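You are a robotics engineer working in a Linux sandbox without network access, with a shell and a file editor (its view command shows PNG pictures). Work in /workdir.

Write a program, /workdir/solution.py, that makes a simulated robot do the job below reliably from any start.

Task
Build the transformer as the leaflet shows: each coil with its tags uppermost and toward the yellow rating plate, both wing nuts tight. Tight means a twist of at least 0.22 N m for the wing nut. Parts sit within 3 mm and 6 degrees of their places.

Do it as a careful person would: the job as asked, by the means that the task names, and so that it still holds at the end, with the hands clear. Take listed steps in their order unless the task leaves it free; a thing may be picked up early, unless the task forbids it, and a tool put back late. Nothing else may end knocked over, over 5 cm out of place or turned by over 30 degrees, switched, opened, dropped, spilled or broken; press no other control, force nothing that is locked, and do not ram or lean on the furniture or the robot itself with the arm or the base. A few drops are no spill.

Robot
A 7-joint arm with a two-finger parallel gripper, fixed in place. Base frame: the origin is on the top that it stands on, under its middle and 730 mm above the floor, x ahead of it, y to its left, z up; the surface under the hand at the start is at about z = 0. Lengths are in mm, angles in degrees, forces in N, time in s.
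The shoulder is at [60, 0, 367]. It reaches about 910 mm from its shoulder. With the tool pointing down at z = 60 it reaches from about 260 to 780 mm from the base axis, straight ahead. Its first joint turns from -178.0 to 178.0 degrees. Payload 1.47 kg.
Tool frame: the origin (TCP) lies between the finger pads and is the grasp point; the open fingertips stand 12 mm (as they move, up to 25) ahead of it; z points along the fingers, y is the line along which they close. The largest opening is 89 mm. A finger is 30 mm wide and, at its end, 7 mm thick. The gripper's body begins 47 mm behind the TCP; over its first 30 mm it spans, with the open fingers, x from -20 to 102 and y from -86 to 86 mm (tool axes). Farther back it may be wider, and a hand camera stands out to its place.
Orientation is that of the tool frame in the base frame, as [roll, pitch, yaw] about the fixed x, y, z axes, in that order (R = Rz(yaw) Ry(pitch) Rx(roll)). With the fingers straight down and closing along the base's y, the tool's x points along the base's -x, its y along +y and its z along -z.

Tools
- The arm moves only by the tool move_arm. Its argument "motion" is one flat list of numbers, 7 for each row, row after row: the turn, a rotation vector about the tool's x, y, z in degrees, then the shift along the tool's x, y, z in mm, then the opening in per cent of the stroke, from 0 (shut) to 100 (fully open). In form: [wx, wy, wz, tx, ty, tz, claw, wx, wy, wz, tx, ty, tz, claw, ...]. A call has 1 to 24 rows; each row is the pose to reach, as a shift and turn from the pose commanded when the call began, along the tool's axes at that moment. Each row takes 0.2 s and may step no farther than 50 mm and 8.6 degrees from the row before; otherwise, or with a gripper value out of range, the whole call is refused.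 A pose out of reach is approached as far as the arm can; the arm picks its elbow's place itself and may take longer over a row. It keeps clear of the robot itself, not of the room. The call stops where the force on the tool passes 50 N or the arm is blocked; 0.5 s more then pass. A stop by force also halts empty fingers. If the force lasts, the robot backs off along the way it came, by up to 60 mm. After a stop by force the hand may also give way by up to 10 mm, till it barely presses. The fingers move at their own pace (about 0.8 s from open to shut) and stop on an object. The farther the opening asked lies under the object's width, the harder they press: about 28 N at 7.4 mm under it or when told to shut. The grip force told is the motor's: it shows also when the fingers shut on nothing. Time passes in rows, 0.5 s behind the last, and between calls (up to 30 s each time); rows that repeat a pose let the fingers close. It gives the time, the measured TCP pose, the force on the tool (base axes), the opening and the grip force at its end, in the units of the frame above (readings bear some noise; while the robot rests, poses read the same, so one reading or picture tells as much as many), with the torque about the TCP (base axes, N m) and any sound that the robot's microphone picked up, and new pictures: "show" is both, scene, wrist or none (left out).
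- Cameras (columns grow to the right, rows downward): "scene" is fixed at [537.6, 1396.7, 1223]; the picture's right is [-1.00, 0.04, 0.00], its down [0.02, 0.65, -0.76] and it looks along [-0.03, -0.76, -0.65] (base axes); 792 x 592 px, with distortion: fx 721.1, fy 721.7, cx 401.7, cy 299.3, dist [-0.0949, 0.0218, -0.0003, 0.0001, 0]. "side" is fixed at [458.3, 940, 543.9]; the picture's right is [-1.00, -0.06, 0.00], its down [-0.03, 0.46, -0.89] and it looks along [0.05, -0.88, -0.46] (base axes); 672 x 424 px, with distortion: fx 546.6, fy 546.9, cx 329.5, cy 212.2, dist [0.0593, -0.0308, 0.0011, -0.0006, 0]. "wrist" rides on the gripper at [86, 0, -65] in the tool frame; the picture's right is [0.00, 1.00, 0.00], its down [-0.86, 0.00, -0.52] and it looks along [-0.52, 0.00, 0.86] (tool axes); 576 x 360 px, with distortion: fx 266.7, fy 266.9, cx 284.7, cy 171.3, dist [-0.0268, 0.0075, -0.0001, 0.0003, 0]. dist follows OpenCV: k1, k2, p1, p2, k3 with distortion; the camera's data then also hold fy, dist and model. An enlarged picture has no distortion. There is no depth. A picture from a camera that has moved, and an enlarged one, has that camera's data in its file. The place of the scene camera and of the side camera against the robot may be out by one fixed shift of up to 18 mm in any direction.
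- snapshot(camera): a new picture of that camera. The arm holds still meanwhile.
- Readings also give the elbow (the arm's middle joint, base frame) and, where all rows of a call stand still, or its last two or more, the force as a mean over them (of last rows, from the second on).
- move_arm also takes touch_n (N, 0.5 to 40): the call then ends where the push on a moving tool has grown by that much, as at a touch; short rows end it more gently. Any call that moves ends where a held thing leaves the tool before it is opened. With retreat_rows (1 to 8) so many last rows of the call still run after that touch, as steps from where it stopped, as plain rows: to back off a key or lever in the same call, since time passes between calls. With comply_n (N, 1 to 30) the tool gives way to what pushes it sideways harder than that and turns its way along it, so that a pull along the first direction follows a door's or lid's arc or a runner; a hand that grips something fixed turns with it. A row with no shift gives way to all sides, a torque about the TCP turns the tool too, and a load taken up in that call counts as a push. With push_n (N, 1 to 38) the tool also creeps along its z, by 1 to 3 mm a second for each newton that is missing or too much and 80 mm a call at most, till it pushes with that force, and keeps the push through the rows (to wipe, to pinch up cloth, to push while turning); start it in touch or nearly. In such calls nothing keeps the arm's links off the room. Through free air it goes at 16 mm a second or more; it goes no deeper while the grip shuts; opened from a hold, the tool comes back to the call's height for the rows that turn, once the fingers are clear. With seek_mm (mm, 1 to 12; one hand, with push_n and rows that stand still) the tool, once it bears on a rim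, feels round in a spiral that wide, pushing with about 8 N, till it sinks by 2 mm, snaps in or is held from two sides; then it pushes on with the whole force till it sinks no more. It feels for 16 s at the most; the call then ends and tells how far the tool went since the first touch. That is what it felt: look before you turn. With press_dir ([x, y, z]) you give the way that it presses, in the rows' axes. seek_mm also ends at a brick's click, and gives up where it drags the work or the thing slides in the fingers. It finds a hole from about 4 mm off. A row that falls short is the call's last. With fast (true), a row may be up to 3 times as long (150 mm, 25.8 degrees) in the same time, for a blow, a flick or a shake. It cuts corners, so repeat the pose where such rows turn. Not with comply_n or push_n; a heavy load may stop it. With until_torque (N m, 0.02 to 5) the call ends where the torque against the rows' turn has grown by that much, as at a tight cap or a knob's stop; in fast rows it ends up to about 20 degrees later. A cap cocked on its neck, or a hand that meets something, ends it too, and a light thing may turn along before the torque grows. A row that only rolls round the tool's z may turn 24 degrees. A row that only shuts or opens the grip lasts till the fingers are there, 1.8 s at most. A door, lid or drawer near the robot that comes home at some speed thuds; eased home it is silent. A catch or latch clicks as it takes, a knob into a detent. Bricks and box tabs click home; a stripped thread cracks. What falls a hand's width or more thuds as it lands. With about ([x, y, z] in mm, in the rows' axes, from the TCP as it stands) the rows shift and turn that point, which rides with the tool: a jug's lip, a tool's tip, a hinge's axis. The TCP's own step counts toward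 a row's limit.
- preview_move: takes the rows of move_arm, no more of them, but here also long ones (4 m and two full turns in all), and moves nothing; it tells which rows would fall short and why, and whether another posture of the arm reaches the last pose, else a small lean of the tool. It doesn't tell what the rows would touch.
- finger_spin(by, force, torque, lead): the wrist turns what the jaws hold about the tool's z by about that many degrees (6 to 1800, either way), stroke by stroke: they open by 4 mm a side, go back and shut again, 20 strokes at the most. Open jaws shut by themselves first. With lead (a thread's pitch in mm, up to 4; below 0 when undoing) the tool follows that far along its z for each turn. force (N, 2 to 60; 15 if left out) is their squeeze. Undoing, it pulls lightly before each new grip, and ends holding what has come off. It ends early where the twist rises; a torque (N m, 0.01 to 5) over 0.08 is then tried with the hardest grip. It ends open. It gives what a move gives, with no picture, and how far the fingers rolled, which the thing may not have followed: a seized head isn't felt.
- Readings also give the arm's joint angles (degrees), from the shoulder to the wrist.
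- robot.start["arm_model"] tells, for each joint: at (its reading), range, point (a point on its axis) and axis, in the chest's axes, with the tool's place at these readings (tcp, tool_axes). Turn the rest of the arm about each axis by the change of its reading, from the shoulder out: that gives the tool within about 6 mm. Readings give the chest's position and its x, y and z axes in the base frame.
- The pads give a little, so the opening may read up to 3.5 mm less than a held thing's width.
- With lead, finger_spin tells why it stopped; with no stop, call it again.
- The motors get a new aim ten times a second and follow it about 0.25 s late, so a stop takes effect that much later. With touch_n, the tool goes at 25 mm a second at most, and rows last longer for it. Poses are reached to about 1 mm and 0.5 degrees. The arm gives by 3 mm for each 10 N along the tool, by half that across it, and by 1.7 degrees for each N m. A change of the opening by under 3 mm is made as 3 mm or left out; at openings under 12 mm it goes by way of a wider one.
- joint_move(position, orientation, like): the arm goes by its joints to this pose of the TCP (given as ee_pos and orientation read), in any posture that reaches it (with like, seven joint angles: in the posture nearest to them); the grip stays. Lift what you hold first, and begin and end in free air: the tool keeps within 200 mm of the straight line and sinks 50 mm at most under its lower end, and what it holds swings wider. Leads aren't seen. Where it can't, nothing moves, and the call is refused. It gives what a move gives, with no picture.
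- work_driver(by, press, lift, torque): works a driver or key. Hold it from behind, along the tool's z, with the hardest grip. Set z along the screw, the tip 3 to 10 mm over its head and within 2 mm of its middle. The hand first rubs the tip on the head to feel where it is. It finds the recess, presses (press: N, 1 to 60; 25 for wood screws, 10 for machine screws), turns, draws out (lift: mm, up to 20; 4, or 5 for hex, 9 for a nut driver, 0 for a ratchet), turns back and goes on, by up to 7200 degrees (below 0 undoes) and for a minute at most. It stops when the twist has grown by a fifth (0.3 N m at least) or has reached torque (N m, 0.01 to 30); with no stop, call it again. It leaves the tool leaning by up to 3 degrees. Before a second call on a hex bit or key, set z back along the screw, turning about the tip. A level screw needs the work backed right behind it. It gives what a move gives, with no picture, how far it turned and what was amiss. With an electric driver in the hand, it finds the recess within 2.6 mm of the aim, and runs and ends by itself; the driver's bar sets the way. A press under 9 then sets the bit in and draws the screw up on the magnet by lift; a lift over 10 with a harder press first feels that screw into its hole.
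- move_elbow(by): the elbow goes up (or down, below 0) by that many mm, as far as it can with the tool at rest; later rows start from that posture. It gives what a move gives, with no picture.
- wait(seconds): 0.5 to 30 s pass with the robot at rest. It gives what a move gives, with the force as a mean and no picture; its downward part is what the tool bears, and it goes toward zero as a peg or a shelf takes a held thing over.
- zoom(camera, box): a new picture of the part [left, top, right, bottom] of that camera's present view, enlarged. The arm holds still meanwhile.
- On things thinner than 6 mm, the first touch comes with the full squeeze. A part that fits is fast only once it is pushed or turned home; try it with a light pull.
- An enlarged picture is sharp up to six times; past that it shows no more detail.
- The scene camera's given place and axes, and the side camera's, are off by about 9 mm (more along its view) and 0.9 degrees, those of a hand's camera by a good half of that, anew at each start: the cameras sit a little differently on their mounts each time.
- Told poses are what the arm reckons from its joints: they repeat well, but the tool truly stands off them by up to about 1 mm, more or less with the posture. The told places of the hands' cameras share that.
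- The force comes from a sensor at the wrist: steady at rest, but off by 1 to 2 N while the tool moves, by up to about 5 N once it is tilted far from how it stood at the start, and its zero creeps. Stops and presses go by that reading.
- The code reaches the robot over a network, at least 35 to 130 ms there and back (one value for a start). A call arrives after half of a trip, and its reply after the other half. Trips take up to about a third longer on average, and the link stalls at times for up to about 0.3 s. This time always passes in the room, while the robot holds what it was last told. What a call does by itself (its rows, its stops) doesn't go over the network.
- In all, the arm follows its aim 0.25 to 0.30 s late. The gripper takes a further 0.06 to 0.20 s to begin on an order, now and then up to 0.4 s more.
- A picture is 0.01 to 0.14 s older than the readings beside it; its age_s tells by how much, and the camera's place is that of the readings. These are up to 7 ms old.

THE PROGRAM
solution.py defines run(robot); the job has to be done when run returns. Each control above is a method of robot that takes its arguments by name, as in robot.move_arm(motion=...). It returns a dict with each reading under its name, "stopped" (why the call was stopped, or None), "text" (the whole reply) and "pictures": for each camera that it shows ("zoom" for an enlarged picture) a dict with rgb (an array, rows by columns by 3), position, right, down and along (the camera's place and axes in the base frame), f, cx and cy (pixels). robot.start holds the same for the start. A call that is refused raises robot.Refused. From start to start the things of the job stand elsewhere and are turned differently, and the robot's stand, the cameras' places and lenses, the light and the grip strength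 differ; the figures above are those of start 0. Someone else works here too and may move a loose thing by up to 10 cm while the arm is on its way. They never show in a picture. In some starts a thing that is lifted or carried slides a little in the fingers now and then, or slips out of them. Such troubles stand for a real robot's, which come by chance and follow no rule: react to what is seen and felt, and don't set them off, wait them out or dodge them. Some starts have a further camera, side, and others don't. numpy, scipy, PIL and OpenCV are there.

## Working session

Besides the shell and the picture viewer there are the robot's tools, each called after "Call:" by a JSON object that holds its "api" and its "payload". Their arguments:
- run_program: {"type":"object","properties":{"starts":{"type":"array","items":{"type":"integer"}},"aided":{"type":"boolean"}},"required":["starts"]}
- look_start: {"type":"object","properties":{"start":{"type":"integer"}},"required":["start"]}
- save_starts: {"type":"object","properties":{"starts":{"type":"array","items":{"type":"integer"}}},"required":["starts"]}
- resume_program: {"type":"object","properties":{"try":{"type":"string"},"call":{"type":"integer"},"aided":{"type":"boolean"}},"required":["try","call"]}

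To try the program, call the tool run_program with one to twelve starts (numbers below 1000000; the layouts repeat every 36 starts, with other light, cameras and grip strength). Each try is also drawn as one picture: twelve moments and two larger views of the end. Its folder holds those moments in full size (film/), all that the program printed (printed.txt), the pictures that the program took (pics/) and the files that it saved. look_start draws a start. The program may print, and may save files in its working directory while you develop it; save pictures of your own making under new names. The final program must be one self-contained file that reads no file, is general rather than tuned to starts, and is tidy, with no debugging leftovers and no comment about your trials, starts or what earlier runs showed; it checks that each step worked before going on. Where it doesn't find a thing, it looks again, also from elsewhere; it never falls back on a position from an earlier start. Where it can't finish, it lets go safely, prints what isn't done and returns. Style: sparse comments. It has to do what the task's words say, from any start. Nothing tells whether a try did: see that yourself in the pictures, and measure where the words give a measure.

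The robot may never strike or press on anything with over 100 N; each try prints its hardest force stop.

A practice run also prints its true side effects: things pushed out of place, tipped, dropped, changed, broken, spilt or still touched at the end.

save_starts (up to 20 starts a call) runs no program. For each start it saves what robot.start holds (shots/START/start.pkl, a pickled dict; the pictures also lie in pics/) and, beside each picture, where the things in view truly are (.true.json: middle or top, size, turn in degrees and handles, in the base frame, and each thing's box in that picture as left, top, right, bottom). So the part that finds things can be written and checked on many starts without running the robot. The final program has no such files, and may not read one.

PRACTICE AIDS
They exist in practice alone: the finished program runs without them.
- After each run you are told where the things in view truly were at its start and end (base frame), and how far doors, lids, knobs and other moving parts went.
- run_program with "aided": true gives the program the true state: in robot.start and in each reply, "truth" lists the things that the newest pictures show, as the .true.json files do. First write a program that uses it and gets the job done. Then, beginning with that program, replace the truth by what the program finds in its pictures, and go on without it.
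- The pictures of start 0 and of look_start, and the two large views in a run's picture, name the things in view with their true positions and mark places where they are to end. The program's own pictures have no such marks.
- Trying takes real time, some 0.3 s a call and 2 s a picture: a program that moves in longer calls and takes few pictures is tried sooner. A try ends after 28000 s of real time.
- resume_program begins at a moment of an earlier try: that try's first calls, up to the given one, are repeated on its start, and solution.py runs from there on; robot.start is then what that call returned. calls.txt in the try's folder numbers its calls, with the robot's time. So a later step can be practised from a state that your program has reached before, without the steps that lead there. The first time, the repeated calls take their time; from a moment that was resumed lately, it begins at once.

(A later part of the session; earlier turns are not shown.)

```bash
cd /workdir && cat src/d_kin.py src/e_arm.py src/f_kinds.py
```

```text
# ---------------------------------------------------------------- kinematics

SHOULDER = np.array([60, 0, 367.0])
UPPER_ARM = np.array([52.5, 0, 293])
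FOREARM = np.array([-77.5, 0, 342.5])
WRIST_TO_TCP = np.array([-76, 0, 246.9])
JOINT_LOW = np.array([-175, -116, -175, -3, -175, -90, -175])
JOINT_HIGH = np.array([175, 118, 175, 181, 175, 145, 175])
BALL = 54


def forward(q):
    """The tool's poses at these joint angles, and the middles of balls that cover the arm."""
    q = np.asarray(q, float)
    R3 = rot(2, q[..., 0]) @ rot(1, q[..., 1]) @ rot(2, q[..., 2])
    R4 = R3 @ rot(1, q[..., 3])
    R5 = R4 @ rot(2, q[..., 4])
    R6 = R5 @ rot(1, q[..., 5])
    elbow = SHOULDER + R3 @ UPPER_ARM
    wrist = elbow + R4 @ FOREARM
    balls = [elbow + R3 @ (0, y, 0) for y in (-45, 45)]
    balls += [elbow + R4 @ (-77.5, 0, z) for z in (90, 170, 250)]
    balls += [wrist + R5 @ (0, y, 0) for y in (-40, 40)]
    balls += [wrist + R6 @ (-76, 0, z) for z in (10, 70)]
    return pose(R6 @ rot(2, q[..., 6] + 180), wrist + R6 @ WRIST_TO_TCP), np.stack(balls, -2)


def solutions(tool):
    """Joint angles that reach a pose, sampled over the last joint."""
    q7 = np.arange(-168, 169, 3.0)
    R6 = tool[:3, :3] @ rot(2, -q7 - 180)
    reach = tool[:3, 3] - R6 @ WRIST_TO_TCP - SHOULDER
    a, b = norm(UPPER_ARM), norm(FOREARM)
    cosine = (norm(reach) ** 2 - a * a - b * b) / (2 * a * b)
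    q4 = np.degrees(np.arccos(np.clip(cosine, -1, 1))) + angle(UPPER_ARM, FOREARM)
    reach4 = rot(1, -q4) @ UPPER_ARM + FOREARM
    reach6 = np.einsum('nji,nj->ni', R6, reach)
    sine = -reach6[:, 1] / reach4[:, 0]
    real = (np.abs(cosine) < 0.985) & (np.abs(sine) < 0.97)
    q4, q7, R6, reach4, reach6, sine = (v[real] for v in (q4, q7, R6, reach4, reach6, sine))
    found = []
    for q5 in (np.degrees(np.arcsin(sine)), wrap(180 - np.degrees(np.arcsin(sine)))):
        q6 = wrap(heading((reach4[:, 2], reach4[:, 0] * np.cos(np.radians(q5))))
                  - heading((reach6[:, 2], reach6[:, 0])))
        R3 = R6 @ rot(1, -q6) @ rot(2, -q5) @ rot(1, -q4)
        q1, q3 = heading((R3[:, 0, 2], R3[:, 1, 2])), heading((-R3[:, 2, 0], R3[:, 2, 1]))
        q2 = np.degrees(np.arccos(np.clip(R3[:, 2, 2], -1, 1)))
        found += [np.c_[q1, q2, q3, q4, q5, q6, q7],
                  np.c_[wrap(q1 + 180), -q2, wrap(q3 + 180), q4, q5, q6, q7]]
    q = np.concatenate(found)
    return q[((q > JOINT_LOW + 6) & (q < JOINT_HIGH - 6)).all(1)]


def strain(q):
    """How awkward postures are: near a joint's limit, twisted, or with the elbow low."""
    room = np.minimum(q - JOINT_LOW, JOINT_HIGH - q)
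    elbow = (rot(1, q[:, 1]) @ rot(2, q[:, 2]) @ UPPER_ARM)[:, 2]
    return (10 * np.maximum(18 - room, 0).sum(1) + 0.5 * (297 - elbow)
            + 0.6 * np.abs(q[:, 2]) + 0.3 * np.abs(q[:, 4]))


def cramp(tool):
    """How much nearer to the shoulder a pose brings the wrist than is easy for the arm."""
    return max(270 - norm(apply(tool, -WRIST_TO_TCP[2] * Z) - SHOULDER), 0)


def nearest(tool, joints, space=None):
    """The posture at a pose that is nearest to the given one, or None if all are far from it."""
    q = solutions(tool)
    if space is not None and len(q):
        q = q[space.admits(q, 9)]
    far = norm(q - joints)
    return q[far.argmin()] if len(q) and far.min() < 70 else None


def bulge(a, b):
    """How far the tool strays or sinks on the even way between two postures; one move may do up to 1."""
    path = forward(np.linspace(a, b, 20))[0][:, :3, 3]
    aside = norm(path[:, None] - np.linspace(path[0], path[-1], 40)).min(1).max()
    return max(aside / 130, (path[[0, -1], 2].min() - path[:, 2].min()) / 30)


def raised(joints, space):
    """Some postures above the given one, drawn inward or outward."""
    tool = forward(joints)[0]
    inward = unit((SHOULDER - tool[:3, 3]) * (1, 1, 0))
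    moves = ((70, 0), (70, 70), (60, -80), (150, 0), (150, 90), (150, -60), (240, 0), (240, 150), (0, 130))
    found = (nearest(shift(*(min(rise, 340 - tool[2, 3]) * Z + pull * inward)) @ tool, joints, space)
             for rise, pull in moves)
    return [q for q in found if q is not None]


def scattered(joints):
    """Some postures about the given one, with the tool higher or farther out."""
    q = joints + np.random.default_rng(0).normal(size=(200, 7)) * (15, 15, 15, 15, 25, 20, 30)
    q = q[((q > JOINT_LOW + 6) & (q < JOINT_HIGH - 6)).all(1)]
    moves = forward(q)[0][:, :3, 3] - forward(joints)[0][:3, 3]
    outward = unit((forward(joints)[0][:3, 3] - SHOULDER) * (1, 1, 0))
    return q[np.argsort(-unit(moves) @ (Z + 0.3 * outward))[:15]]


class Space:
    """What the robot has to keep clear of: (shape, pose, margin) for each obstacle."""

    def __init__(self, obstacles):
        self.frames = np.concatenate([T @ shape.frames for shape, T, _ in obstacles])
        self.halves = np.concatenate([shape.halves + margin for shape, _, margin in obstacles])

    def blocks(self, shape, poses, margin=0):
        frames = poses[..., None, :, :] @ shape.frames
        halves = shape.halves + np.broadcast_to(margin, poses.shape[:-2])[..., None, None]
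        return overlap(frames.reshape(-1, 4, 4), halves.reshape(-1, 3), self.frames, self.halves)

    def admits(self, q, margin=10):
        balls = forward(q)[1]
        room = beyond(balls.reshape(-1, 3), self.frames, self.halves).min(1)
        return room.reshape(balls.shape[:-1]).min(-1) > BALL + margin

    def posture(self, tool, joints, also=(), step=6, shunned=()):
        """An easy posture at a pose, from which the arm can also go on to the other poses."""
        q = solutions(tool)
        if not len(q):
            return None
        q = q[self.admits(q)]
        costs = strain(q) + 0.1 * np.abs(q - joints).sum(1)
        for other in shunned:
            costs += 150 * (norm(q - other) < 45)
        for best in q[np.argsort(costs)][:24:step]:
            further = [nearest(other, best) for other in also]
            if all(p is not None and self.admits(p) for p in further):
                return best
        return None


# ---------------------------------------------------------------- the arm

FULL_WIDTH = 88.8
STILL = np.zeros(6)
CAMERA = pose(rot(1, -31.2) @ rot(2, 90), (86.4, 0, -64.3))


def viewpoint(point, bearing, lean, distance, above=0):
    """The tool's pose at which the camera, on the side of the bearing, looks at a point."""
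    R = rot(2, bearing) @ rot(1, -lean) @ rot(0, 180)
    return pose(R, point - R @ apply(CAMERA, (0, -above, distance)))


@dataclass
class Load:
    """What the fingers hold: its shape, its pose in the tool's frame and its width."""
    shape: Shape
    pose: np.ndarray
    width: float


class Arm:
    def __init__(self, robot):
        self.robot = robot
        self.mount = CAMERA
        self.opening = FULL_WIDTH
        self.load = None
        self.refused, self.unreached = [], []
        self.note(robot.start)

    def note(self, reply):
        R = Rotation.from_euler('xyz', reply['orientation'], degrees=True).as_matrix()
        self.tool = pose(R, reply['ee_pos'])
        self.joints = np.array(reply['joint angles'], float)
        self.force, self.moment = np.array(reply['force']), np.array(reply['moment'])
        self.width, self.stopped = reply['width'], reply.get('stopped')
        return self.stopped

    def rows(self, steps, **options):
        """Runs rows of (turn, shift); tells why they were stopped, if they were."""
        claw = np.clip(100 * self.opening / FULL_WIDTH, 0, 100)
        motion = [float(v) for step in steps for v in (*step, claw)]
        return self.note(self.robot.move_arm(motion=motion, **options))

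    def jaws(self, opening, then=(STILL,), **options):
        """Opens or shuts the fingers, then runs these rows."""
        self.opening = opening
        return self.rows([STILL, *then], **options)

    def carried(self):
        return [] if self.load is None else [(self.load.shape, self.tool @ self.load.pose)]

    def lost(self):
        """Whether the fingers have shut where they should hold a load."""
        return self.load is not None and self.width < 0.6 * self.load.width - 0.5

    def glide(self, goal, step=25, **options):
        """Moves in a straight line; tells whether it got there."""
        way = inverse(self.tool) @ goal
        way = np.r_[rotvec(way[:3, :3]), way[:3, 3]]
        n = int(min(max(norm(way[:3]) / 6, norm(way[3:]) / step) + 1, 24))
        stopped = self.rows(np.outer(np.arange(1, n + 1) / n, way), **options)
        distance, turned = gap(self.tool, goal)
        return not stopped and distance < 3 and turned < 2

    def blocked(self, space, tools, margin):
        if space.blocks(hand_shape(round(self.width)), tools, margin):
            return True
        return self.load is not None and space.blocks(self.load.shape, tools @ self.load.pose, margin)

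    def fits(self, space, q, margins):
        return space.admits(q, margins).all() and not self.blocked(space, forward(q)[0], margins)

    def is_free(self, space, a, b, ends, least, margin):
        """Whether the even way between two postures is free; less room will do near the ends."""
        if any(norm(a - start) + norm(b - end) < 40 for start, end in self.refused):
            return False
        q = np.linspace(a, b, int(norm(b - a) / 1.8) + 3)
        return self.fits(space, q, np.minimum((2 * norm(q[:, None] - ends) + least).min(1), margin))

    def route(self, space, goal):
        """The quickest free way to a posture, by way of others if need be."""
        ends = np.array([self.joints, goal])
        least = next((room for room in (-2, -8, -15) if self.fits(space, self.joints, room)), -25) - 3, -5
        bearings = [heading(tool[:3, 3] - SHOULDER) for tool in forward(ends)[0]]
        rests = [(bearing, -15, 0, 140, 0, 55, roll) for bearing in np.linspace(*bearings, 3)
                 for roll in (ends[:, 6].mean(), -90, 0, 90)[:1 + 3 * bool(self.refused)]]
        plain = np.array([*ends, *rests, *raised(ends[0], space), *raised(ends[1], space)])
        for margin, detours in ((22, False), (8, False), (8, True)):
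            nodes = np.r_[plain, scattered(ends[0]), scattered(ends[1])] if detours else plain
            costs = np.abs(nodes[:, None] - nodes).max(2) + 40 - 40 * np.eye(len(nodes))
            queue, reached = [(0, 0, [0])], set()
            while queue:
                _, spent, way = heapq.heappop(queue)
                here = way[-1]
                leg = nodes[way[-2:]]
                if here in reached or reached and not (
                        (detours or bulge(*leg) < 1) and self.is_free(space, *leg, ends, least, margin)):
                    continue
                if here == 1:
                    return nodes[way[1:]]
                reached.add(here)
                for k, cost in enumerate(spent + costs[here]):
                    heapq.heappush(queue, (cost + costs[k, 1], cost, way + [k]))
        return None

    def swing_to(self, q):
        """Moves by the joints; tells whether the arm got there."""
        tool = forward(q)[0]
        angles = Rotation.from_matrix(tool[:3, :3]).as_euler('xyz', degrees=True)
        try:
            stopped = self.note(self.robot.joint_move(
                position=tool[:3, 3].tolist(), orientation=angles.tolist(), like=q.tolist()))
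        except self.robot.Refused:
            return False
        return not stopped and gap(self.tool, tool)[0] < 8

    def follow(self, route):
        """Goes through postures; short pieces keep it to the way where that bends or the wrist turns over."""
        for end in route:
            start = self.joints
            flip = abs(end[4] - start[4]) if max(abs(end[4]), abs(start[4])) > 70 else 0
            pieces = 1 + int(max(flip / (28 if self.load else 55), 0.95 * bulge(start, end)))
            for q in np.linspace(start, end, pieces + 1)[1:]:
                before = self.joints
                if not self.swing_to(q):
                    if not self.lost():
                        self.refused.append((start, end))
                        self.swing_to(before)
                    return False
        return True

    def reach(self, space, posture):
        """Goes to a posture by a free way; tells whether it got there."""
        for _ in range(4):
            route = self.route(space, posture)
            if route is None:
                break
            if self.follow(route):
                return True
            if self.lost():
                return False
        self.unreached.append(posture)
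        return False

    def unwind(self):
        """Turns the last joint to its middle and brings the elbow up, in free air."""
        if abs(self.joints[2]) > 40:
            self.follow([np.r_[self.joints[:6], 0]])
            self.note(self.robot.move_elbow(by=200))

    def picture(self, points=None):
        """A picture of the wrist camera, enlarged about these points."""
        size = np.array([576, 360])
        low, high = np.zeros(2), size
        if points is not None:
            seen = apply(inverse(self.tool @ self.mount), points)
            pixels = (284.7, 171.3) + 266.7 * seen[:, :2] / np.maximum(seen[:, 2:], 20)
            extent = size * np.clip((np.ptp(pixels, axis=0) / size).max(), 1 / 6, 1)
            low = np.clip((pixels.min(0) + pixels.max(0) - extent) / 2, 0, size - extent)
            high = low + extent
        reply = self.robot.zoom(camera='wrist', box=[int(round(v)) for v in (*low, *high)])
        return Picture(reply['pictures']['zoom'], self)


# ---------------------------------------------------------------- the things

def ring(half, z):
    return np.array([(x, y, z) for x in (-half, 0, half) for y in (-half, 0, half) if x or y], float)


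def leaning(tilt, bearings, period=360, up=Z):
    """Rests that lean off the one with this side up, as (side up, turn after which it repeats)."""
    return [(swing(Z, up) @ rot(2, bearing) @ rot(1, tilt) @ Z, period) for bearing in bearings]


@dataclass(eq=False)
class Kind:
    """A sort of thing. It is searched by its sketch, which is the same for all its twins."""
    name: str
    count: int
    least: float
    shape: Shape
    sketch: Shape
    rests: list
    twins: list
    paint: np.ndarray
    painted: object

    def poses(self, place):
        """The ways in which it may lie at a place: for each rest, its turns."""
        step = min(260 / self.sketch.radius, 12)
        for up, period in self.rests:
            R = swing(up, Z)
            T = pose(R, -R @ self.sketch.middle)
            T[2, 3] -= apply(T, self.sketch.vertices)[:, 2].min()
            yaws = np.linspace(0, period, int(period / step) + 1, endpoint=False)
            yield shift(*place) @ turn(2, yaws) @ T


def coil_kind(name, height, band, painted):
    rests = [(Z, 90), (X, 180), *leaning(7, (0, 45)), *leaning(12, (0, 30, 60)), *leaning(19, (0, 30, 60))]
    twins = [turn(2, yaw) @ flip for yaw in range(0, 360, 90)
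             for flip in (SAME, shift(z=height) @ turn(1, 180))]
    paint = np.r_[ring(24.3, height / 2 - 2.5), ring(24.3, height / 2 + 2.5)]
    return Kind(name, 2, 120, coil_shape(height, band), bobbin_shape(height, band), rests, twins, paint, painted)


SAME = np.eye(4)
COLLAR = Kind('collar', 4, 80, collar_shape(), plate_shape(), [(Z, 90), *leaning(13, (0, 45))], [SAME],
              np.r_[ring(17, 6), ring(21, 6)], lambda red, blue: red + blue / 2 > 0.22)
YELLOW = coil_kind('yellow coil', 30, 6.5, lambda red, blue: (red > -0.05) & (blue < -0.55))
GREEN = coil_kind('green coil', 24, 5.4, lambda red, blue: red < -0.08)
STRAP = Kind('strap', 1, 110, strap_shape(), strap_shape(), [(Z, 180), *leaning(6, [0]), *leaning(18, [90])],
             [SAME], ring(9, 4.5) * (3, 1, 1), lambda red, blue: blue - red > -0.08)
YOKE = Kind('yoke', 1, 130, yoke_shape(), bar_shape(),
            [(Z, 180), (X, 90), *leaning(6, [0]), *leaning(12, (0, 50)), *leaning(20, [90])],
            [SAME, shift(z=12) @ turn(0, 90) @ shift(z=-12)],
            np.concatenate([ring(12.5, z) * (2.5, 1, 1) for z in (0, 12, 24)]),
            lambda red, blue: (red > -0.06) & (red < 0.25) & (blue - red < 0))
NUT = Kind('wing nut', 2, 40, nut_shape(), nut_shape(),
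           [(Z, 180), (-Z, 180), (Y, 360), *leaning(22, range(0, 360, 45), up=Y), *leaning(20, (0, 90)),
            *leaning(43, (0, 30, -30))], [SAME],
           np.array([(x, y, z) for x, z in ((-14, 14), (14, 14), (-11, 10), (11, 10)) for y in (-1.7, 1.7)]),
           lambda red, blue: (red < 0.4) & (blue > -0.7))
KINDS, COILS = (COLLAR, YELLOW, GREEN, STRAP, YOKE, NUT), (YELLOW, GREEN)
CORE = Kind('core', 1, 200, core_shape(), core_shape(), [(Z, 180)], [SAME, turn(2, 180)],
            ring(1, 8.1) * (30, 10, 1) - 37.8 * Y, lambda red, blue: (red > -0.1) & (blue < -0.45))
PINCHED_NUT = pinched_nut_shape()
LEAFLET, ROOM, STAND = leaflet_shape(), room_shape(), stand_shape()
BOARDS = {side: board_shape(side) for side in (-1, 1)}


@dataclass(eq=False)
class Thing:
    kind: Kind
    pose: np.ndarray
    pictures: list = ()
    merit: float = 0
    share: float = 0

    @property
    def middle(self):
        return apply(self.pose, self.kind.shape.middle)

    @property
    def body(self):
        return self.kind.shape, self.pose


def painted_share(kind, T, pictures):
    votes = []
    for picture in pictures:
        facing = ~kind.shape.hides(apply(inverse(T), picture.camera[None, :3, 3]), kind.paint[None], 0.5)[0]
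        votes.append(kind.painted(*picture.tint(apply(T, kind.paint[facing]))))
    votes = np.concatenate(votes)
    return (votes.sum() + 0.5) / (len(votes) + 1)


def rated(kind, shape, poses, pictures, others):
    """A thing with the merit that its edges and its colour give it."""
    merit, share = np.mean([judge(shape, *view, others) for view in zip(poses, pictures)], 0)
    merit *= min(0.3 + painted_share(kind, poses[-1], pictures), 1)
    return Thing(kind, poses[-1], pictures, merit, share)


def assess(kind, T, pictures, others, hover, rough=False):
    """Fits a thing, or roughly its sketch, to pictures; it is drawn to the height of its rest."""
    shape = kind.sketch if rough else kind.shape
    level = np.abs(T[2, :3]).max() > 0.9993
    stages = ((1 / 30, 0.1, 0.3, (4, 3, 2)) if level else (1 / 30, 10, 2, (4, 3, 2)),
              (1 / 70, 10, 0.4, (1.5, 1, 1) if level else (3, 2, 1.5, 1)))
    for limit, tilt, rise, reaches in stages:
        ray, height = apply(T, shape.middle) - pictures[-1].camera[:3, 3], hover(shape, T)
        if abs(height) < limit * norm(ray):
            T = shift(*ray * height / max(-ray[2], norm(ray) / 2)) @ T
        else:
            rise = 6
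        poses = fit(shape, T, pictures, (tilt, tilt, 12, 10, 10, rise), others, reaches)
        T = poses[-1]
    return rated(kind, shape, poses, pictures, others)


def best_of(things):
    def rank(thing):
        level = np.abs(thing.pose[2, :3]).max() > 0.999
        return thing.merit * (1.08 if level else 1) / thing.kind.least ** 0.3
    return max(filter(None, things), key=rank, default=None)


def best_twin(thing, pictures, others, hover):
    return best_of(assess(thing.kind, thing.pose @ twin, pictures, others, hover) for twin in thing.kind.twins)


def identify(kinds, place, reach, picture, others, hover):
    """The thing that explains the picture best about a place, or None."""
    found = []
    for kind in kinds:
        rests = list(kind.poses(place))
        poses, scores = picture.sweep(kind.sketch, np.concatenate(rests), reach + kind.shape.radius / 2,
                                      0.8 if kind is NUT else 1.2, others)
        groups = np.split(np.arange(len(poses)), np.cumsum([len(rest) for rest in rests])[:-1])
        bests = sorted((group[scores[group].argmax()] for group in groups), key=lambda i: -scores[i])
        best = best_of(assess(kind, poses[i], [picture], others, hover, rough=True)
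                       for i in bests[:5] if scores[i] > max(0.5, scores.max() - 0.12))
        if best and best.share > 0.5:
            found.append(best_twin(best, [picture], others, hover))
    return best_of(found)


def in_hand(shape, held, centre, loose, picture):
    """Where a held thing is now, and the share of its edges that bears this out.

    It may have slid down between the pads, and turned by about so many degrees.
    """
    tool, found = picture.tool, []
    down = -tool[2, :3] * (1, 0, 1)
    for tilt, slide in itertools.product((0, -2 * loose, 2 * loose), (0, 2, 4, 6, 8, 11, 14, -2)):
        T = tool @ nudged(held, centre, np.r_[np.radians(tilt) * Y, slide * down])
        slack = (loose / 2, loose, loose / 2, loose / 2, 0.5, loose / 2)
        T = inverse(tool) @ fit(shape, T, [picture], slack, (), (2, 2, 1.5, 1, 0.7), tool[:3, :3])[0]
        merit, share = judge(shape, tool @ T, picture)
        moved, turned = apply(T @ inverse(held), centre) - centre, gap(T, held)[1]
        found.append((merit * np.exp(-0.04 * turned / loose - 0.01 * norm(moved)
                                     - 0.03 * norm(np.cross(moved, down))), share, T))
        if found[0][1] > 0.72:
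            break
    _, share, T = max(found, key=lambda way: way[0])
    return T, share


def alike(kinds):
    """These kinds, and those that may be taken for them."""
    return [kind for kind in KINDS if kind in kinds or kind in COILS and set(kinds) & set(COILS)]
```

```bash
cd /workdir && cat src/g_bench.py; cat sm.sh; ls runs | tail -12
```

```text
# ---------------------------------------------------------------- the bench

SURE = 0.6


def slab(top):
    s = Shape()
    s.block(span(2000), span(2000), (-50, top))
    return s


BARE_BENCH = Space([(slab(0), SAME, 0.7)])


def grid(xs, ys, yaws):
    return np.array([shift(x, y) @ turn(2, yaw) for x, y, yaw in itertools.product(xs, ys, yaws)])


def levelled(T):
    return shift(*T[:2, 3]) @ turn(2, heading(T[:3, 0]))


def on_bench(shape, T):
    return T[2, 3]


def core_in(picture, guess):
    """The core's pose as a picture has it while the camera's place is only roughly known."""
    starts = [shift(z=z) @ levelled(guess) @ turn(2, (-3, 0, 3)) for z in range(-27, 28, 6)]
    poses, scores = picture.sweep(CORE.shape, np.concatenate(starts), 35, 1)
    T = poses[scores.argmax()]
    for reaches in ((4, 4, 3, 3), (3, 2, 2, 1.5, 1, 1)):
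        T = fit(CORE.shape, T, [picture], (1, 1, 5, 10, 10, 6), reaches=reaches)[0]
    return T


class Bench:
    """What is known of the core, the boards, the leaflet and the loose things."""

    def __init__(self, arm):
        self.arm = arm
        self.core = self.room = self.leaflet = None
        self.boards, self.things, self.built = {}, [], {}
        self.failed = []

    def failures(self, tool):
        """How often the hand has failed at about this pose."""
        return sum(distance < 20 and turned < 10 for distance, turned in (gap(tool, T) for T in self.failed))

    def stack(self):
        return [(seat.kind.shape, self.core @ T) for seat, T in self.built.items()]

    def bodies(self, but=None):
        """All that may hide something from the camera, but for one thing or shape."""
        bodies = [(STAND, SAME), (CORE.shape, self.core), (LEAFLET, self.leaflet), *self.stack(),
                  *self.arm.carried(), *(thing.body for thing in self.things if thing is not but)]
        return [(shape, T) for shape, T in bodies if T is not None and shape is not but]

    def space(self, floor=0, but=None, slack=0):
        """The obstacles, less some slack, with all under the floor's height taken as one."""
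        obstacles = [(STAND, SAME, 5)]
        if self.core is not None:
            obstacles += [(ROOM, self.room, 10), (CORE.shape, self.core, 1.5)]
            obstacles += [(*body, 1.5) for body in self.stack()]
            obstacles += [(BOARDS[side], T, 0.7) for side, T in self.boards.items()]
            obstacles += [(*thing.body, 2) for thing in self.things if thing is not but]
            if self.leaflet is None:
                obstacles += [(LEAFLET, self.room @ shift(x, 230), 10) for x in (-200, 200)]
            else:
                obstacles.append((LEAFLET, self.leaflet, 8))
        return Space([(slab(floor), SAME, 0.7), *((shape, T, room - slack) for shape, T, room in obstacles)])

    def hover(self, shape, T):
        """How high a thing would be over the bench, the board or the stand under it."""
        points = apply(T, shape.vertices)
        lowest, ground = points[:, 2].min(), 0
        feet = points[points[:, 2] < lowest + 2]
        for side, deck in [*self.boards.items(), (0, self.core)]:
            if (np.abs(apply(inverse(deck), feet)[:, :2]) < ((127, 107) if side else (77, 52))).all(1).any():
                x, y, _ = apply(inverse(deck) @ T, shape.middle)
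                if shape is COLLAR.shape and side and np.hypot(abs(side * x + 45) - 40, y + 45) < 12:
                    return lowest - 16
                if shape is STRAP.shape and side > 0 and np.hypot(x - 85, y - 40) < 20:
                    return lowest - 17
                ground = BOARD_TOP
        return lowest - ground

    def go(self, tool, also=()):
        """Goes to a pose by a way well over the bench; tells whether it got there."""
        arm, space = self.arm, self.space(floor=45)
        for _ in range(2):
            posture = self.space().posture(tool, arm.joints, also, 1, arm.unreached)
            if posture is None or arm.lost() or arm.blocked(space, tool, 0):
                break
            if arm.reach(space, posture):
                return True
        return False

    def look_at(self, point, aside=0, distance=400):
        """Brings the camera to where it sees a point at a slant; tells whether it got there."""
        bearing, above = heading(point - SHOULDER) + aside, 0 if self.arm.load is None else 80
        leans = (55, 45, 7, 31, 68) if norm((point - SHOULDER)[:2]) > 480 else (7, 17, 55, 31, -5)
        return any(self.go(viewpoint(point, bearing + off, lean, distance, above))
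                   for lean in leans for off in (0, 25, -25))

    def zoom(self, shape, T):
        return self.arm.picture(apply(T, shape.middle + 1.25 * (shape.vertices - shape.middle)))

    def spot_core(self):
        """The core as the camera sees it from here, or None."""
        wide = self.arm.picture()
        for spot in (*wide.yellow_spots(), *wide.busy_spots(())[:6]):
            seen = identify([CORE], spot * (1, 1, 0), 20, wide, (), on_bench)
            if seen and seen.share > 0.35:
                views = [self.zoom(*seen.body)]
                seen = best_of(rated(CORE, CORE.shape, [core_in(*views, seen.pose @ twin)], views, ())
                               for twin in CORE.twins)
                if seen.share > 0.5 and seen.merit > CORE.least:
                    return seen
        return None

    def find_core(self):
        """Finds the core, and from views all round it how the camera sits on the hand."""
        arm = self.arm
        for bearing, radius in itertools.product((0, 35, -35, 70, -70), (370, 290)):
            point = SHOULDER * X + rot(2, bearing) @ (radius * X)
            seen = self.spot_core() if self.go(viewpoint(point, 0.7 * bearing, 15, 400)) else None
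            if seen is None:
                continue
            self.core = self.room = levelled(seen.pose)
            pictures = list(seen.pictures)
            above = viewpoint(self.core[:3, 3] + 125 * Z, heading(self.core[:3, 3] - SHOULDER), 0, 165)
            posture = self.space(45).posture(above, arm.joints)
            for roll in (-120, -40, 40, 120) if posture is not None else ():
                if arm.reach(self.space(45), np.r_[posture[:6], roll]):
                    pictures.append(self.zoom(CORE.shape, self.core))
            told = arm.mount
            self.core = calibrate(arm, CORE.shape, pictures, [core_in(p, self.core) for p in pictures])
            shares = [judge(CORE.shape, self.core, picture)[1] for picture in pictures]
            if len(shares) > 3 and min(shares) > 0.45:
                self.room = levelled(self.core)
                return
            arm.mount = told
        raise GiveUp('the core was not found')

    def fit_core(self, guess):
        """The core's pose near a guess, and the share of its edges that bears this out."""
        before, self.core = self.core, guess
        picture, others = self.zoom(CORE.shape, guess), self.bodies(CORE.shape)
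        self.core = before
        T = fit(CORE.shape, guess, [picture], (0.15, 0.15, 3, 4, 4, 0.5), others,
                (5, 4, 3, 2, 1.5, 1, 1))[0]
        return T, judge(CORE.shape, T, picture, others)[1]

    def follow_core(self, *guesses):
        """Measures where the core stands now; tells whether it was seen."""
        T, share = max(map(self.fit_core, guesses or [self.core]), key=lambda found: found[1])
        seen = share > (0.55 if guesses else 0.47)
        if seen:
            self.core = T
        return seen

    def refind_core(self):
        """Looks from farther off for a core that may have been moved."""
        steps = range(-105, 106, 35)
        for aside in (0, 40, -40):
            if self.look_at(self.core[:3, 3], aside):
                poses = self.core @ grid(steps, steps, range(-45, 46, 3))
                poses, scores = self.arm.picture().sweep(CORE.shape, poses, 20, 3, self.arm.carried())
                if self.follow_core(self.core, *poses[np.argsort(-scores)[:3]]):
                    return
        raise Trouble('the core is not where it was')

    def fixture(self, shape, poses, picture):
        """The best of some poses for a thing that stands level, or None."""
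        others = self.bodies(shape)
        poses, scores = picture.sweep(shape, self.room @ poses, 20, 3, others)
        fits = [fit(shape, T, [picture], (0.05, 0.05, 5, 15, 15, 0.5), others, (12, 8, 5, 3, 2, 2))[0]
                for T in poses[np.argsort(-scores)[:8]]]
        best = max(fits, key=lambda T: judge(shape, T, picture, others)[0])
        return levelled(best) if judge(shape, best, picture, others)[1] > SURE else None

    def find_leaflet(self):
        for aside in (0, 35, -35):
            if self.leaflet is None and self.look_at(apply(self.room, (0, 230, 100)), aside, 450):
                poses = grid(range(-240, 241, 30), range(220, 341, 15), range(-12, 13, 3))
                self.leaflet = self.fixture(LEAFLET, poses, self.arm.picture())

    def missing(self):
        kinds = [each.kind for each in (*self.things, *self.built)]
        return [kind for kind in KINDS if kinds.count(kind) < kind.count]

    def add(self, thing):
        """Notes a thing; a better find takes the place of one that it cuts or outnumbers."""
        if thing is None or thing.share < SURE or thing.merit < thing.kind.least:
            return None
        rivals = [other for other in self.things if Space([(*other.body, -2)]).blocks(*thing.body, -2)]
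        same = [other for other in self.things if other.kind is thing.kind]
        if not rivals and thing.kind not in self.missing():
            rivals = [min(same, key=lambda other: other.merit, default=thing)]
        if any(other.merit >= thing.merit for other in rivals):
            return None
        self.things = [other for other in self.things if other not in rivals] + [thing]
        return thing

    def inspect(self, thing):
        """Looks closely at a known thing; gives it as it is now, or None if it has gone."""
        self.things.remove(thing)
        picture, others = self.zoom(*thing.body), self.bodies()
        foot = thing.middle - Z * np.ptp(apply(thing.pose, thing.kind.shape.vertices)[:, 2]) / 2
        found = [best_twin(thing, [picture], others, self.hover),
                 identify(alike([thing.kind]), foot, 5, picture, others, self.hover)]
        alone = best_of(found)
        if thing.pictures and alone.share > SURE - 0.1:
            views = [*thing.pictures[-2:], picture]
            both = best_of(assess(seen.kind, seen.pose, views, others, self.hover) for seen in (thing, alone))
            if judge(*both.body, picture, others)[1] > alone.share - 0.08 and self.add(both):
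                return both
        return self.add(alone)

    def review(self, patience, about=np.zeros(3), within=np.inf):
        """Checks the known things that are in view, and looks for those that are missing."""
        wide = self.arm.picture()
        eye = wide.camera[:3, 3]

        def plain(point):
            return wide.grain(point) < 2 and angle(eye - point, Z) < 55 and norm(point - about) < within

        for side, shape in BOARDS.items():
            if side not in self.boards and angle(wide.camera[:3, 2], apply(self.room, 270 * side * X) - eye) < 20:
                poses = grid(side * np.arange(210, 331, 30), range(-60, 61, 30), range(-16, 17, 2))
                board = self.fixture(shape, poses, wide)
                self.boards.update({} if board is None else {side: board})
        for thing in list(self.things):
            others, points = self.bodies(thing), apply(thing.pose, thing.kind.shape.points)
            if thing in self.things and plain(thing.middle) and wide.uncovered(points, others).mean() > 0.8:
                unsure = len(thing.pictures) < 2 and within == np.inf
                if unsure or judge(*thing.body, wide, others)[1] < 0.3:
                    self.inspect(thing)
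        board_corners = [apply(T, corners((-130, -110, 9), (130, 110, 9))) for T in self.boards.values()]
        for spot in wide.busy_spots(self.bodies()):
            u, v, _ = apply(inverse(self.room), spot)
            if patience == 0 or not self.missing():
                break
            if not (abs(u) < 620 and -350 < v < 330 and plain(spot) and wide.uncovered(spot, self.bodies(), 9)):
                continue
            if patience < 5 and any(norm(points - spot).min() < 14 for points in board_corners):
                continue
            picture = self.arm.picture(spot + corners((-70, -70, 0), (70, 70, 0)))
            seen = identify(alike(self.missing()), spot * (1, 1, 0) + 5 * Z, 22, picture, self.bodies(), self.hover)
            patience -= self.add(seen) is None

    def seated(self, seat):
        """Whether a part is seen on its seat, or a nut anywhere on its stud; notes it as built."""
        kind, home = seat.kind, self.core @ seat.pose
        picture, others = self.zoom(kind.shape, home), self.bodies()
        starts = [home]
        if kind is NUT:
            starts = [shift(z=z) @ home @ turn(2, yaw) for z in (0, 5) for yaw in range(0, 180, 15)]
        fits = (fit(kind.shape, T, [picture], (3, 3, 8, 1, 1, 2), others) for T in starts)
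        seen = max((rated(kind, kind.shape, T, [picture], others) for T in fits),
                   key=lambda thing: thing.merit)
        off = inverse(home) @ seen.pose
        self.seen = (off, (seen.merit, seen.share))
        if seen.share < 0.52 or seen.merit < 0.3 * kind.least or norm(off[:2, 3]) > 2.5:
            return False
        if kind is not NUT and (abs(off[2, 3]) > 3 or gap(off, SAME)[1] > 6):
            return False
        as_seen = shift(z=off[2, 3]) @ turn(2, heading(off[:3, 0]))
        self.built[seat] = seat.pose @ (as_seen if kind is NUT else SAME)
        return True

    def examine(self, seat):
        """Tells whether a part has got to its seat; one that hangs over it is noted as loose."""
        if self.seated(seat):
            return True
        for aside in (-40, 40):
            if self.look_at(apply(self.core, (seat.x, 0, seat.z)), aside, 280):
                if not self.follow_core():
                    self.refind_core()
                if self.seated(seat):
                    return True
        picture, others = self.zoom(CORE.shape, self.core), self.bodies()
        self.add(best_of(identify([seat.kind], apply(self.core, (seat.x, 0, z)), 15, picture, others, self.hover)
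                         for z in np.arange(seat.z, seat.rim + 8, 8)))
        return False

    def views(self):
        """Places to look at and how far aside from, the likeliest first."""
        places = [(-280, 10), (280, 10), (0, -130), (-330, -150), (330, -150), (-450, 100), (450, 100),
                  (-150, 130), (150, 130)]
        return [(apply(self.room, (u, v, 0)), aside) for u, v in places for aside in (-35, 35)]

    def look_about(self, point):
        """Looks for what is missing near a point."""
        for aside in (-35, 35):
            if self.missing() and self.look_at(point * (1, 1, 0), aside, 380):
                self.review(4)

    def trace(self, thing):
        """Looks where a thing should be now, and about that place if it isn't there."""
        if self.inspect(thing) is None:
            self.review(3, thing.middle, 130)
            self.look_about(thing.middle)

    def search(self, kind):
        """Looks all over the bench for a kind of thing, the second time from nearer."""
        for (patience, off, distance), (point, aside) in itertools.product(((4, 0, 400), (20, 20, 320)), self.views()):
            if any(thing.kind is kind for thing in self.things):
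                return
            if self.look_at(point, aside + off, distance):
                self.review(patience)

    def explore(self):
        self.find_core()
        self.find_leaflet()
        for k, (point, aside) in enumerate(self.views()):
            if k >= 4 and not self.missing():
                break
            if self.look_at(point, aside):
                self.review(3 if k < 4 else 6)


#!/bin/sh
# summary: sm.sh RUN
grep -h 'TROUBLE\|seated -> False\|REFUSED\|snug\|Traceback\|Error\|start_nut -> (False\|slide_on -> False\|refind\|core False\|hold False\|crack\|thud' runs/$1/debug.txt | cut -c1-${2:-150}
tail -n 2 runs/$1/printed.txt | cut -c1-200
028_start65
028_start68
028_start69
028_start89
029_start100
029_start70
029_start74
029_start80
029_start87
029_start89
029_start92
029_start98
```

```bash
cd /workdir && cat src/h_plan.py
```

```text
# ---------------------------------------------------------------- planning

LIFT, STEEP = 55, 13
OVER_CORE = STUD_TOP + 12
REGRIP = 100


@dataclass(eq=False)
class Pinch:
    """Two sides to hold a thing by, and how deep and how far aside their middle may lie on the pads."""
    axis: np.ndarray
    centre: np.ndarray
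    width: float
    depths: tuple = ()
    least_depth: float = 0
    slides: tuple = (0, -9, 9)
    rolls: tuple = tuple(range(0, 360, 15))
    flat: bool = True
    cost: float = 0

    def held(self, tool, T):
        """A thing's pose in the tool's frame once the fingers have closed on it."""
        T = inverse(tool) @ T
        centre, normal = apply(T, self.centre), T[:3, :3] @ self.axis
        R = swing(normal, np.sign(normal[1]) * Y) if self.flat else np.eye(3)
        return pose(R, centre * (1, 0, 1)) @ shift(*-centre) @ T


@dataclass(eq=False)
class Handling:
    """How a kind is held, which of its poses are the same, and its rests with the regrips they cost."""
    pinches: list
    same: list
    rests: list


def symmetries(step, height=None):
    flips = [SAME] if height is None else [SAME, shift(z=height) @ turn(0, 180)]
    return [turn(2, yaw) @ flip for yaw in range(0, 360, step) for flip in flips]


def coil_handling(height):
    half = height / 2
    pinches = [Pinch(X, half * Z, 50, (half - 2, half - 7, 0), -8),
               Pinch(Z, half * Z, height, (15, 5), -10, cost=5)]
    return Handling(pinches, [SAME], [(Z, 0), (-Y, 1), (-Z, 2), (X, 2), (-X, 2)])


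WINGS = Pinch(Y, 15 * Z, 3.4, (4,), 3, (0,), (180,))
ONE_WING = [Pinch(Y, 15 * Z + 14 * side * X, 3.4, (5, 3), 1, (0, -5, 5),
                  tuple(180 + side * np.array((30, 45, 60, 75, 90))), cost=20) for side in (-1, 1)]
WING_TIPS = Pinch(X, 18 * Z, 38, flat=False)
NUT_ENDS = Pinch(Z, 10.5 * Z, 21, cost=20)
HANDLING = {
    COLLAR: Handling([Pinch(axis, 3 * Z, 47.6, (6, 4, 1.8), -1) for axis in (X, Y)],
                     symmetries(90, 6), [(Z, 0), (-Z, 0)]),
    YELLOW: coil_handling(30),
    GREEN: coil_handling(24),
    YOKE: Handling([Pinch(Y, 12 * Z, 25, (9, 5, 1), -5), Pinch(Z, 12 * Z, 24, (9, 5, 1), -5)],
                   symmetries(180, 24), [(Z, 0), (-Z, 0), (X, 1), (-X, 1), (Y, 2), (-Y, 2)]),
    STRAP: Handling([Pinch(Y, 2.25 * Z, 30, (6, 4, 1.3), -0.5)], symmetries(180, 4.5), [(Z, 0), (-Z, 0)]),
    NUT: Handling([WINGS, *ONE_WING], symmetries(30),
                  [(Z, 0), *((rot(2, roll) @ Y, 1) for roll in (0, 17, -17, 180, 163, -163))])}


@dataclass(eq=False)
class Seat:
    """Where a part belongs, in the frame of the core."""
    kind: Kind
    x: float
    z: float

    @property
    def pose(self):
        return shift(self.x, 0, self.z)

    @property
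    def rim(self):
        """The height at which the part meets the leg or the stud."""
        return LEG_TOP if self.z < LEG_TOP else STUD_TOP

    @property
    def slack(self):
        """How high over its seat the part may be let go to slide down."""
        return LEG_TOP - 10 - self.z if self.z < LEG_TOP else 3


SEATS = [*(Seat(kind, x, z) for kind, z in ((COLLAR, 36), (YELLOW, 42), (COLLAR, 72), (GREEN, 78)) for x in LEGS),
         Seat(YOKE, 0, LEG_TOP), Seat(STRAP, 0, 129), *(Seat(NUT, x, 133.5) for x in LEGS)]


@dataclass(eq=False)
class Grip:
    cost: float
    pinch: Pinch
    tool: np.ndarray
    opening: float = 0
    slant: float = 0
    grazing: bool = False
    push: np.ndarray = None

    def raised(self, height):
        """The tool's pose on its way in, which runs along the pads and ends steeply."""
        up = Z - self.tool[:3, 1] * self.tool[2, 1]
        back = self.tool[:3, 2] - up * self.tool[2, 2] / up[2]
        return shift(*height * up / up[2] - self.slant * max(height - STEEP, 0) * unit(back)) @ self.tool


def lean(tools):
    return np.degrees(np.arccos(np.clip(-tools[..., 2, 2], -1, 1)))


def squared(thing):
    """A thing's pose, with a tilt taken out that is too small to be true."""
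    up = thing.pose[2, :3]
    axis = np.round(up / np.abs(up).max() * 0.51)
    if angle(up, axis) > (7 if thing.kind is NUT and axis[2] else 3):
        return thing.pose
    return nudged(thing.pose, thing.middle, np.r_[np.radians(rotvec(swing(thing.pose[:3, :3] @ axis, Z))), 0, 0, 0])


def grazing_grips(T):
    """A lying nut's wings are so low that the fingers have to close along the ground."""
    lowest, grips = apply(T, NUT.shape.vertices)[:, 2].min(), []
    for pinch, (x, z), steepest in ((WING_TIPS, WING[2], 0.45), (NUT_ENDS, WING[3], 0.25)):
        normal, centre = T[:3, :3] @ pinch.axis, apply(T, pinch.centre)
        touched = apply(T, [(side * x, 1.7 * np.sign(T[2, 1]), z) for side in (-1, 1)])
        for ground, side, tilt, slide in itertools.product(
                {lowest, max(lowest, BOARD_TOP)}, (-90, 90), range(-44, 45, 11), (0, -5, 5, -9, 9, -11.5, 11.5)):
            R = rot(2, heading(normal) + side) @ rot(0, 180) @ rot(1, tilt)
            tip = centre + slide * R[:, 0]
            tip += R[:, 2] * (ground + 15 * abs(R[2, 0]) - tip[2]) / R[2, 2]
            across, _, ahead = ((touched - tip) @ R).T
            margin = min(15 - np.abs(across).max(), -ahead.max())
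            if margin > 1.2 and abs(normal[2]) < steepest:
                cost = pinch.cost + (REGRIP + abs(tilt) if tilt else 0) + 4 * max(5 - margin, 0) + 0.3 * abs(slide)
                tool = pose(R, tip + Z - fingertip(pinch.width) * R[:, 2])
                grips.append(Grip(cost + ground - lowest, pinch, tool, grazing=True))
    return grips


def all_grips(kind, T, present):
    """All ways to close the fingers on a thing, the plainest first."""
    grips = grazing_grips(T) if kind is NUT else []
    for pinch in HANDLING[kind].pinches:
        normal, centre = T[:3, :3] @ pinch.axis, apply(T, pinch.centre)
        slope = 90 - angle(normal, Z)
        roll, side, depth, slide = np.array(list(
            itertools.product(pinch.rolls, (0, 180), pinch.depths, pinch.slides))).T
        offsets = pose(rot(2, 0 * side), np.c_[-slide, 0 * slide, depth - fingertip(pinch.width)])
        square = T @ pose(swing(Y, pinch.axis), pinch.centre) @ turn(1, roll) @ turn(2, side) @ offsets
        for skew in {0, -round(slope), -12, 12, -24, 24}:
            if abs(slope + skew) > 40 or abs(skew) > 30:
                continue
            tools = nudged(square, centre, np.r_[np.radians(skew) * unit(np.cross(normal, Z)), 0, 0, 0])
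            costs = (pinch.cost + 0.4 * lean(tools) + abs(skew) + 0.8 * np.abs(slide)
                     + 15 * (max(pinch.depths) - depth) / (max(pinch.depths) - pinch.least_depth))
            deep = depth - pinch.width / 2 * np.sin(np.radians(abs(skew))) >= pinch.least_depth
            good = (lean(tools) < 70) & deep
            grips += [Grip(cost, pinch, tool) for cost, tool in zip(costs[good], tools[good])]
    for grip in grips:
        grip.cost += 2 * norm(grip.tool[:3, 0] - present[:3, 0])
    return sorted(grips, key=lambda grip: grip.cost)


def clear(space, width, tools):
    """Whether there is room for the hand to hold a thing of this width, and to let go."""
    return not (space.blocks(hand_shape(round(width + 7)), tools) or space.blocks(finger_shape(round(width)), tools))


def placement(bench, space, seat, held, width):
    """The best way to put a held part on: cost, its pose on the core, and how far it has to slide."""
    if seat.kind is NUT and (width > 8 or angle(held[:3, 2], -Z) > 3 or norm(held[:2, 3]) > 1):
        return None
    found = []
    for same in HANDLING[seat.kind].same:
        tool = bench.core @ seat.pose @ same @ inverse(held)
        top, slide = OVER_CORE - seat.z, None
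        failures = bench.failures(shift(z=top) @ tool)
        if lean(tool) > 50 or failures > 1 or cramp(tool) > 65 and seat.kind is not NUT:
            continue
        for rise in np.r_[np.arange(top, seat.slack, -8), np.arange(seat.slack, 0, -3), 0]:
            if not clear(space, width, shift(z=rise) @ tool):
                break
            slide = rise
        if slide is not None and slide <= seat.slack:
            posture = space.posture(shift(z=top) @ tool, bench.arm.joints, [shift(z=slide) @ tool])
            if posture is not None:
                wrist = 0.2 * abs(posture[6] + 120) if seat.kind is NUT else 0.02 * abs(posture[6])
                cost = 0.3 * lean(tool) + 0.2 * slide + 0.02 * strain(posture[None])[0] + wrist
                found.append((cost + min(cramp(tool), 65) ** 2 / 80 + 40 * failures, seat.pose @ same, slide))
    return min(found, key=lambda way: way[0], default=None)


def set_downs(kind, held, width, spare=0):
    """The ways to stand a held thing on the bench, best first: cost, and its pose over the origin."""
    wrist, found = -held[2, :3], []
    for up, regrips in HANDLING[kind].rests:
        for tipped in range(0, 31, 6) if kind is NUT and not regrips else (0,):
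            side = from_rotvec(tipped * unit(np.cross(up, wrist))) @ up
            T = pose(swing(side, Z), -swing(side, Z) @ kind.shape.middle)
            T[2, 3] -= apply(T, kind.shape.vertices)[:, 2].min()
            for fall in ((0.5, 2, 3.5) if kind is NUT else (0.5, 3, 6)) if angle(side, wrist) < 70 else ():
                if clear(BARE_BENCH, width, shift(z=fall - spare) @ T @ inverse(held)):
                    cost = REGRIP * (1 + regrips) + 0.3 * angle(side, wrist) + tipped + 7 * fall
                    found.append((cost, shift(z=fall) @ T))
                    break
    return sorted(found, key=lambda way: way[0])


def plain_set_down(kind, held, width):
    """A held thing's pose over the origin with the fingers straight down, however it then lies."""
    T = turn(0, 180) @ held
    lowest = min(apply(T, kind.shape.vertices)[:, 2].min(), -fingertip(width + 7) - 1.5)
    return shift(z=0.5 - lowest) @ T


def free_spots(bench, size):
    """Open places on the bench and the boards, where the arm reaches from all sides; near ones first."""
    space, room, spots = bench.space(), Shape(), []
    room.block(span(size), span(size), (2, 80))
    decks = [bench.room @ grid(range(-560, 561, 40), range(-260, 101, 40), [0])]
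    decks += [shift(z=BOARD_TOP) @ board @ grid(range(size - 130, 131 - size, 20), range(size - 110, 111 - size, 20), [0])
              for board in bench.boards.values()]
    places = [T for T in np.concatenate(decks) if not space.blocks(room, T)]
    places.sort(key=lambda T: max(abs(norm((T[:3, 3] - SHOULDER)[:2]) - 450), 50) + 0.3 * gap(T, bench.arm.tool)[0])
    for T in places:
        if all(norm(T[:3, 3] - spot) > 70 for spot in spots):
            spots.append(T[:3, 3])
    return spots[:6]


def free_place(bench, kind, held, width):
    """A pose in which to set a held thing down."""
    space, spots = bench.space(), free_spots(bench, 45 if kind is NUT else 65)
    ways = [T for _, T in set_downs(kind, held, width)] + [plain_set_down(kind, held, width)]
    for T, spot in itertools.product(ways, spots):
        found = []
        for place in shift(*spot) @ turn(2, range(0, 360, 30)) @ T:
            tool = place @ inverse(held)
            posture = space.posture(shift(z=LIFT) @ tool, bench.arm.joints, [tool])
            if posture is not None and clear(space, width, tool) and not bench.failures(shift(z=LIFT) @ tool):
                lying = kind is NUT and place[2, 2] < 0.5
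                wings_inward = 100 * lying * place[:3, 2] @ unit((SHOULDER - spot) * (1, 1, 0))
                found.append((strain(posture[None])[0] + 0.2 * abs(posture[6]) + wings_inward, place))
        if found:
            return min(found, key=lambda way: way[0])[1]
    return None


def finds_way_in(grip, extent, space, itself):
    """Sets the opening and the slant with which the hand gets to a grip."""
    for grip.opening in (round(extent) + 14, round(extent) + 7):
        hand = hand_shape(min(grip.opening, 88))
        if grip.opening < FULL_WIDTH and not space.blocks(hand, grip.tool):
            for grip.slant in (0, 1, 2.2) if lean(grip.tool) > 10 else (0,):
                way = np.array([grip.raised(height) for height in (0, 6, STEEP, 22, 32, 43, LIFT)])
                if not space.blocks(hand, way) and not itself.blocks(hand, way):
                    return True
    return False


def best_grip(bench, thing, slack, seat=None):
    """The grip that gets a thing to its seat most simply, or with no seat, out of the way."""
    kind, T = thing.kind, squared(thing)
    error = bench.hover(kind.shape, T)
    error *= abs(error) < 3
    T = shift(z=-error) @ T
    space, itself = bench.space(0, thing, slack), Space([(kind.shape, T, 1)])
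    outlooks, best = {}, None
    for grip in all_grips(kind, T, bench.arm.tool):
        if best is not None and (grip.cost >= best.cost or len(outlooks) > 8 and best.cost < REGRIP):
            break
        width, held = grip.pinch.width, grip.pinch.held(grip.tool, T)
        key = (width, *np.round(held * (10, 10, 10, 1)).ravel())
        if best is not None and grip.cost + outlooks.get(key, 0) >= best.cost:
            continue
        if space.blocks(finger_shape(round(width)), grip.tool):
            continue
        extent = 2 * np.abs(apply(inverse(grip.tool) @ T, kind.shape.vertices)[:, 1]).max()
        if not finds_way_in(grip, extent, space, itself):
            continue
        posture = space.posture(grip.raised(LIFT), bench.arm.joints, [grip.tool])
        if posture is None:
            continue
        if key not in outlooks:
            ways = [seat and placement(bench, space, seat, held, width), *set_downs(kind, held, width, 2)]
            outlooks[key] = min((way[0] for way in ways if way), default=np.inf)
        cost = (grip.cost + outlooks[key] + (8 if grip.opening < extent + 10 else 0) + 3 * grip.slant
                + 0.25 * max(abs(posture[4]) - 70, 0) + 40 * bench.failures(grip.tool))
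        if cost < (np.inf if best is None else best.cost):
            best = replace(grip, cost=cost, tool=shift(z=error) @ grip.tool)
    return best


def awkwardness(bench, around, thing, move):
    """How cramped, how far out of easy reach and how near an edge a thing would be after a move."""
    place = thing.middle + move
    taller = around.frames[:, 2, 3] + around.halves[:, 2] > apply(thing.pose, thing.kind.shape.vertices)[:, 2].min() + 4
    room = beyond(place[None], around.frames[taller], around.halves[taller]).min()
    for board in bench.boards.values():
        room = min(room, abs((np.abs(apply(inverse(board), place)[:2]) - (130, 110)).max()))
    u, v, _ = apply(inverse(bench.room), place)
    from_stand = max(place[0] - 138, -125 - place[1], place[1] - 270)
    return (max(abs(norm((place - SHOULDER)[:2]) - 470) - 150, 0) - min(room - thing.kind.shape.radius, 30)
            + 3 * max(abs(u) - 580, -v - 300, 0) + 4 * max(50 - from_stand, 0))


def pushing_tools(thing, ahead):
    """Poses of the shut fingers just behind a thing: upright, leaning over it, or leaning aside."""
    points = apply(thing.pose, thing.kind.shape.vertices)
    leans = [(0, 0), (20, 0), (35, 0), *itertools.product((0, 20), (22, -22, 34, -34)), (50, 0), (0, 60), (0, -60)]
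    for (tilt, bank), height, side in itertools.product(leans, (3, BOARD_TOP + 1.5), (90, -90)):
        if height < points[:, 2].max() - 3:
            R = rot(2, heading(ahead)) @ rot(0, bank) @ rot(1, tilt) @ rot(2, side) @ rot(0, 180)
            tip = thing.middle * (1, 1, 0) + 7 * np.sign(bank) * np.cross(Z, ahead)
            tip += (height + 7 * abs(R[2, 1]) + 15 * abs(R[2, 0])) * Z
            front = R[:, 1] * np.sign(R[:, 1] @ ahead)
            behind = (((points - tip) @ front).min() - 14) / (front @ ahead)
            yield pose(R, tip + behind * ahead - fingertip(0) * R[:, 2])


def best_push(bench, thing, slack, gain):
    """How the shut fingers can push a thing to where it is less awkward by some gain, or None."""
    space, around = bench.space(0, thing, slack), bench.space(-20, thing, slack)
    moves = [length * rot(2, bearing) @ X for length in (45, 75, 110) for bearing in range(0, 360, 15)]
    costs = [awkwardness(bench, around, thing, move) + 0.15 * norm(move) for move in moves]
    limit = awkwardness(bench, around, thing, np.zeros(3)) - gain
    for k in np.argsort(costs)[:np.less(costs, limit).sum()]:
        steps = np.array([shift(*share * moves[k]) for share in np.linspace(0.2, 1, 5)])
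        if around.blocks(thing.kind.shape, shift(z=3) @ steps @ thing.pose, -1.5):
            continue
        for tool, slant in itertools.product(pushing_tools(thing, unit(moves[k])), (0, 2.2)):
            if slant and lean(tool) < 50 or bench.failures(tool):
                continue
            grip = Grip(4 * REGRIP + costs[k], None, tool, slant=slant, push=moves[k])
            way = np.r_[[grip.raised(height) for height in (LIFT, 32, STEEP, 0)], steps @ tool]
            if not space.blocks(hand_shape(0), way):
                if space.posture(way[0], bench.arm.joints, way[[3, -1]]) is not None:
                    return grip
    return None


def best_move(bench, thing, slack, seat):
    """The best grip; or a push, where there is no grip or only a chancy one."""
    grip = best_grip(bench, thing, slack, seat)
    if grip is None:
        return best_push(bench, thing, slack, -15)
    if grip.grazing and lean(grip.tool) > 25 or bench.failures(grip.tool):
        return best_push(bench, thing, slack, 10) or grip
    return grip
```

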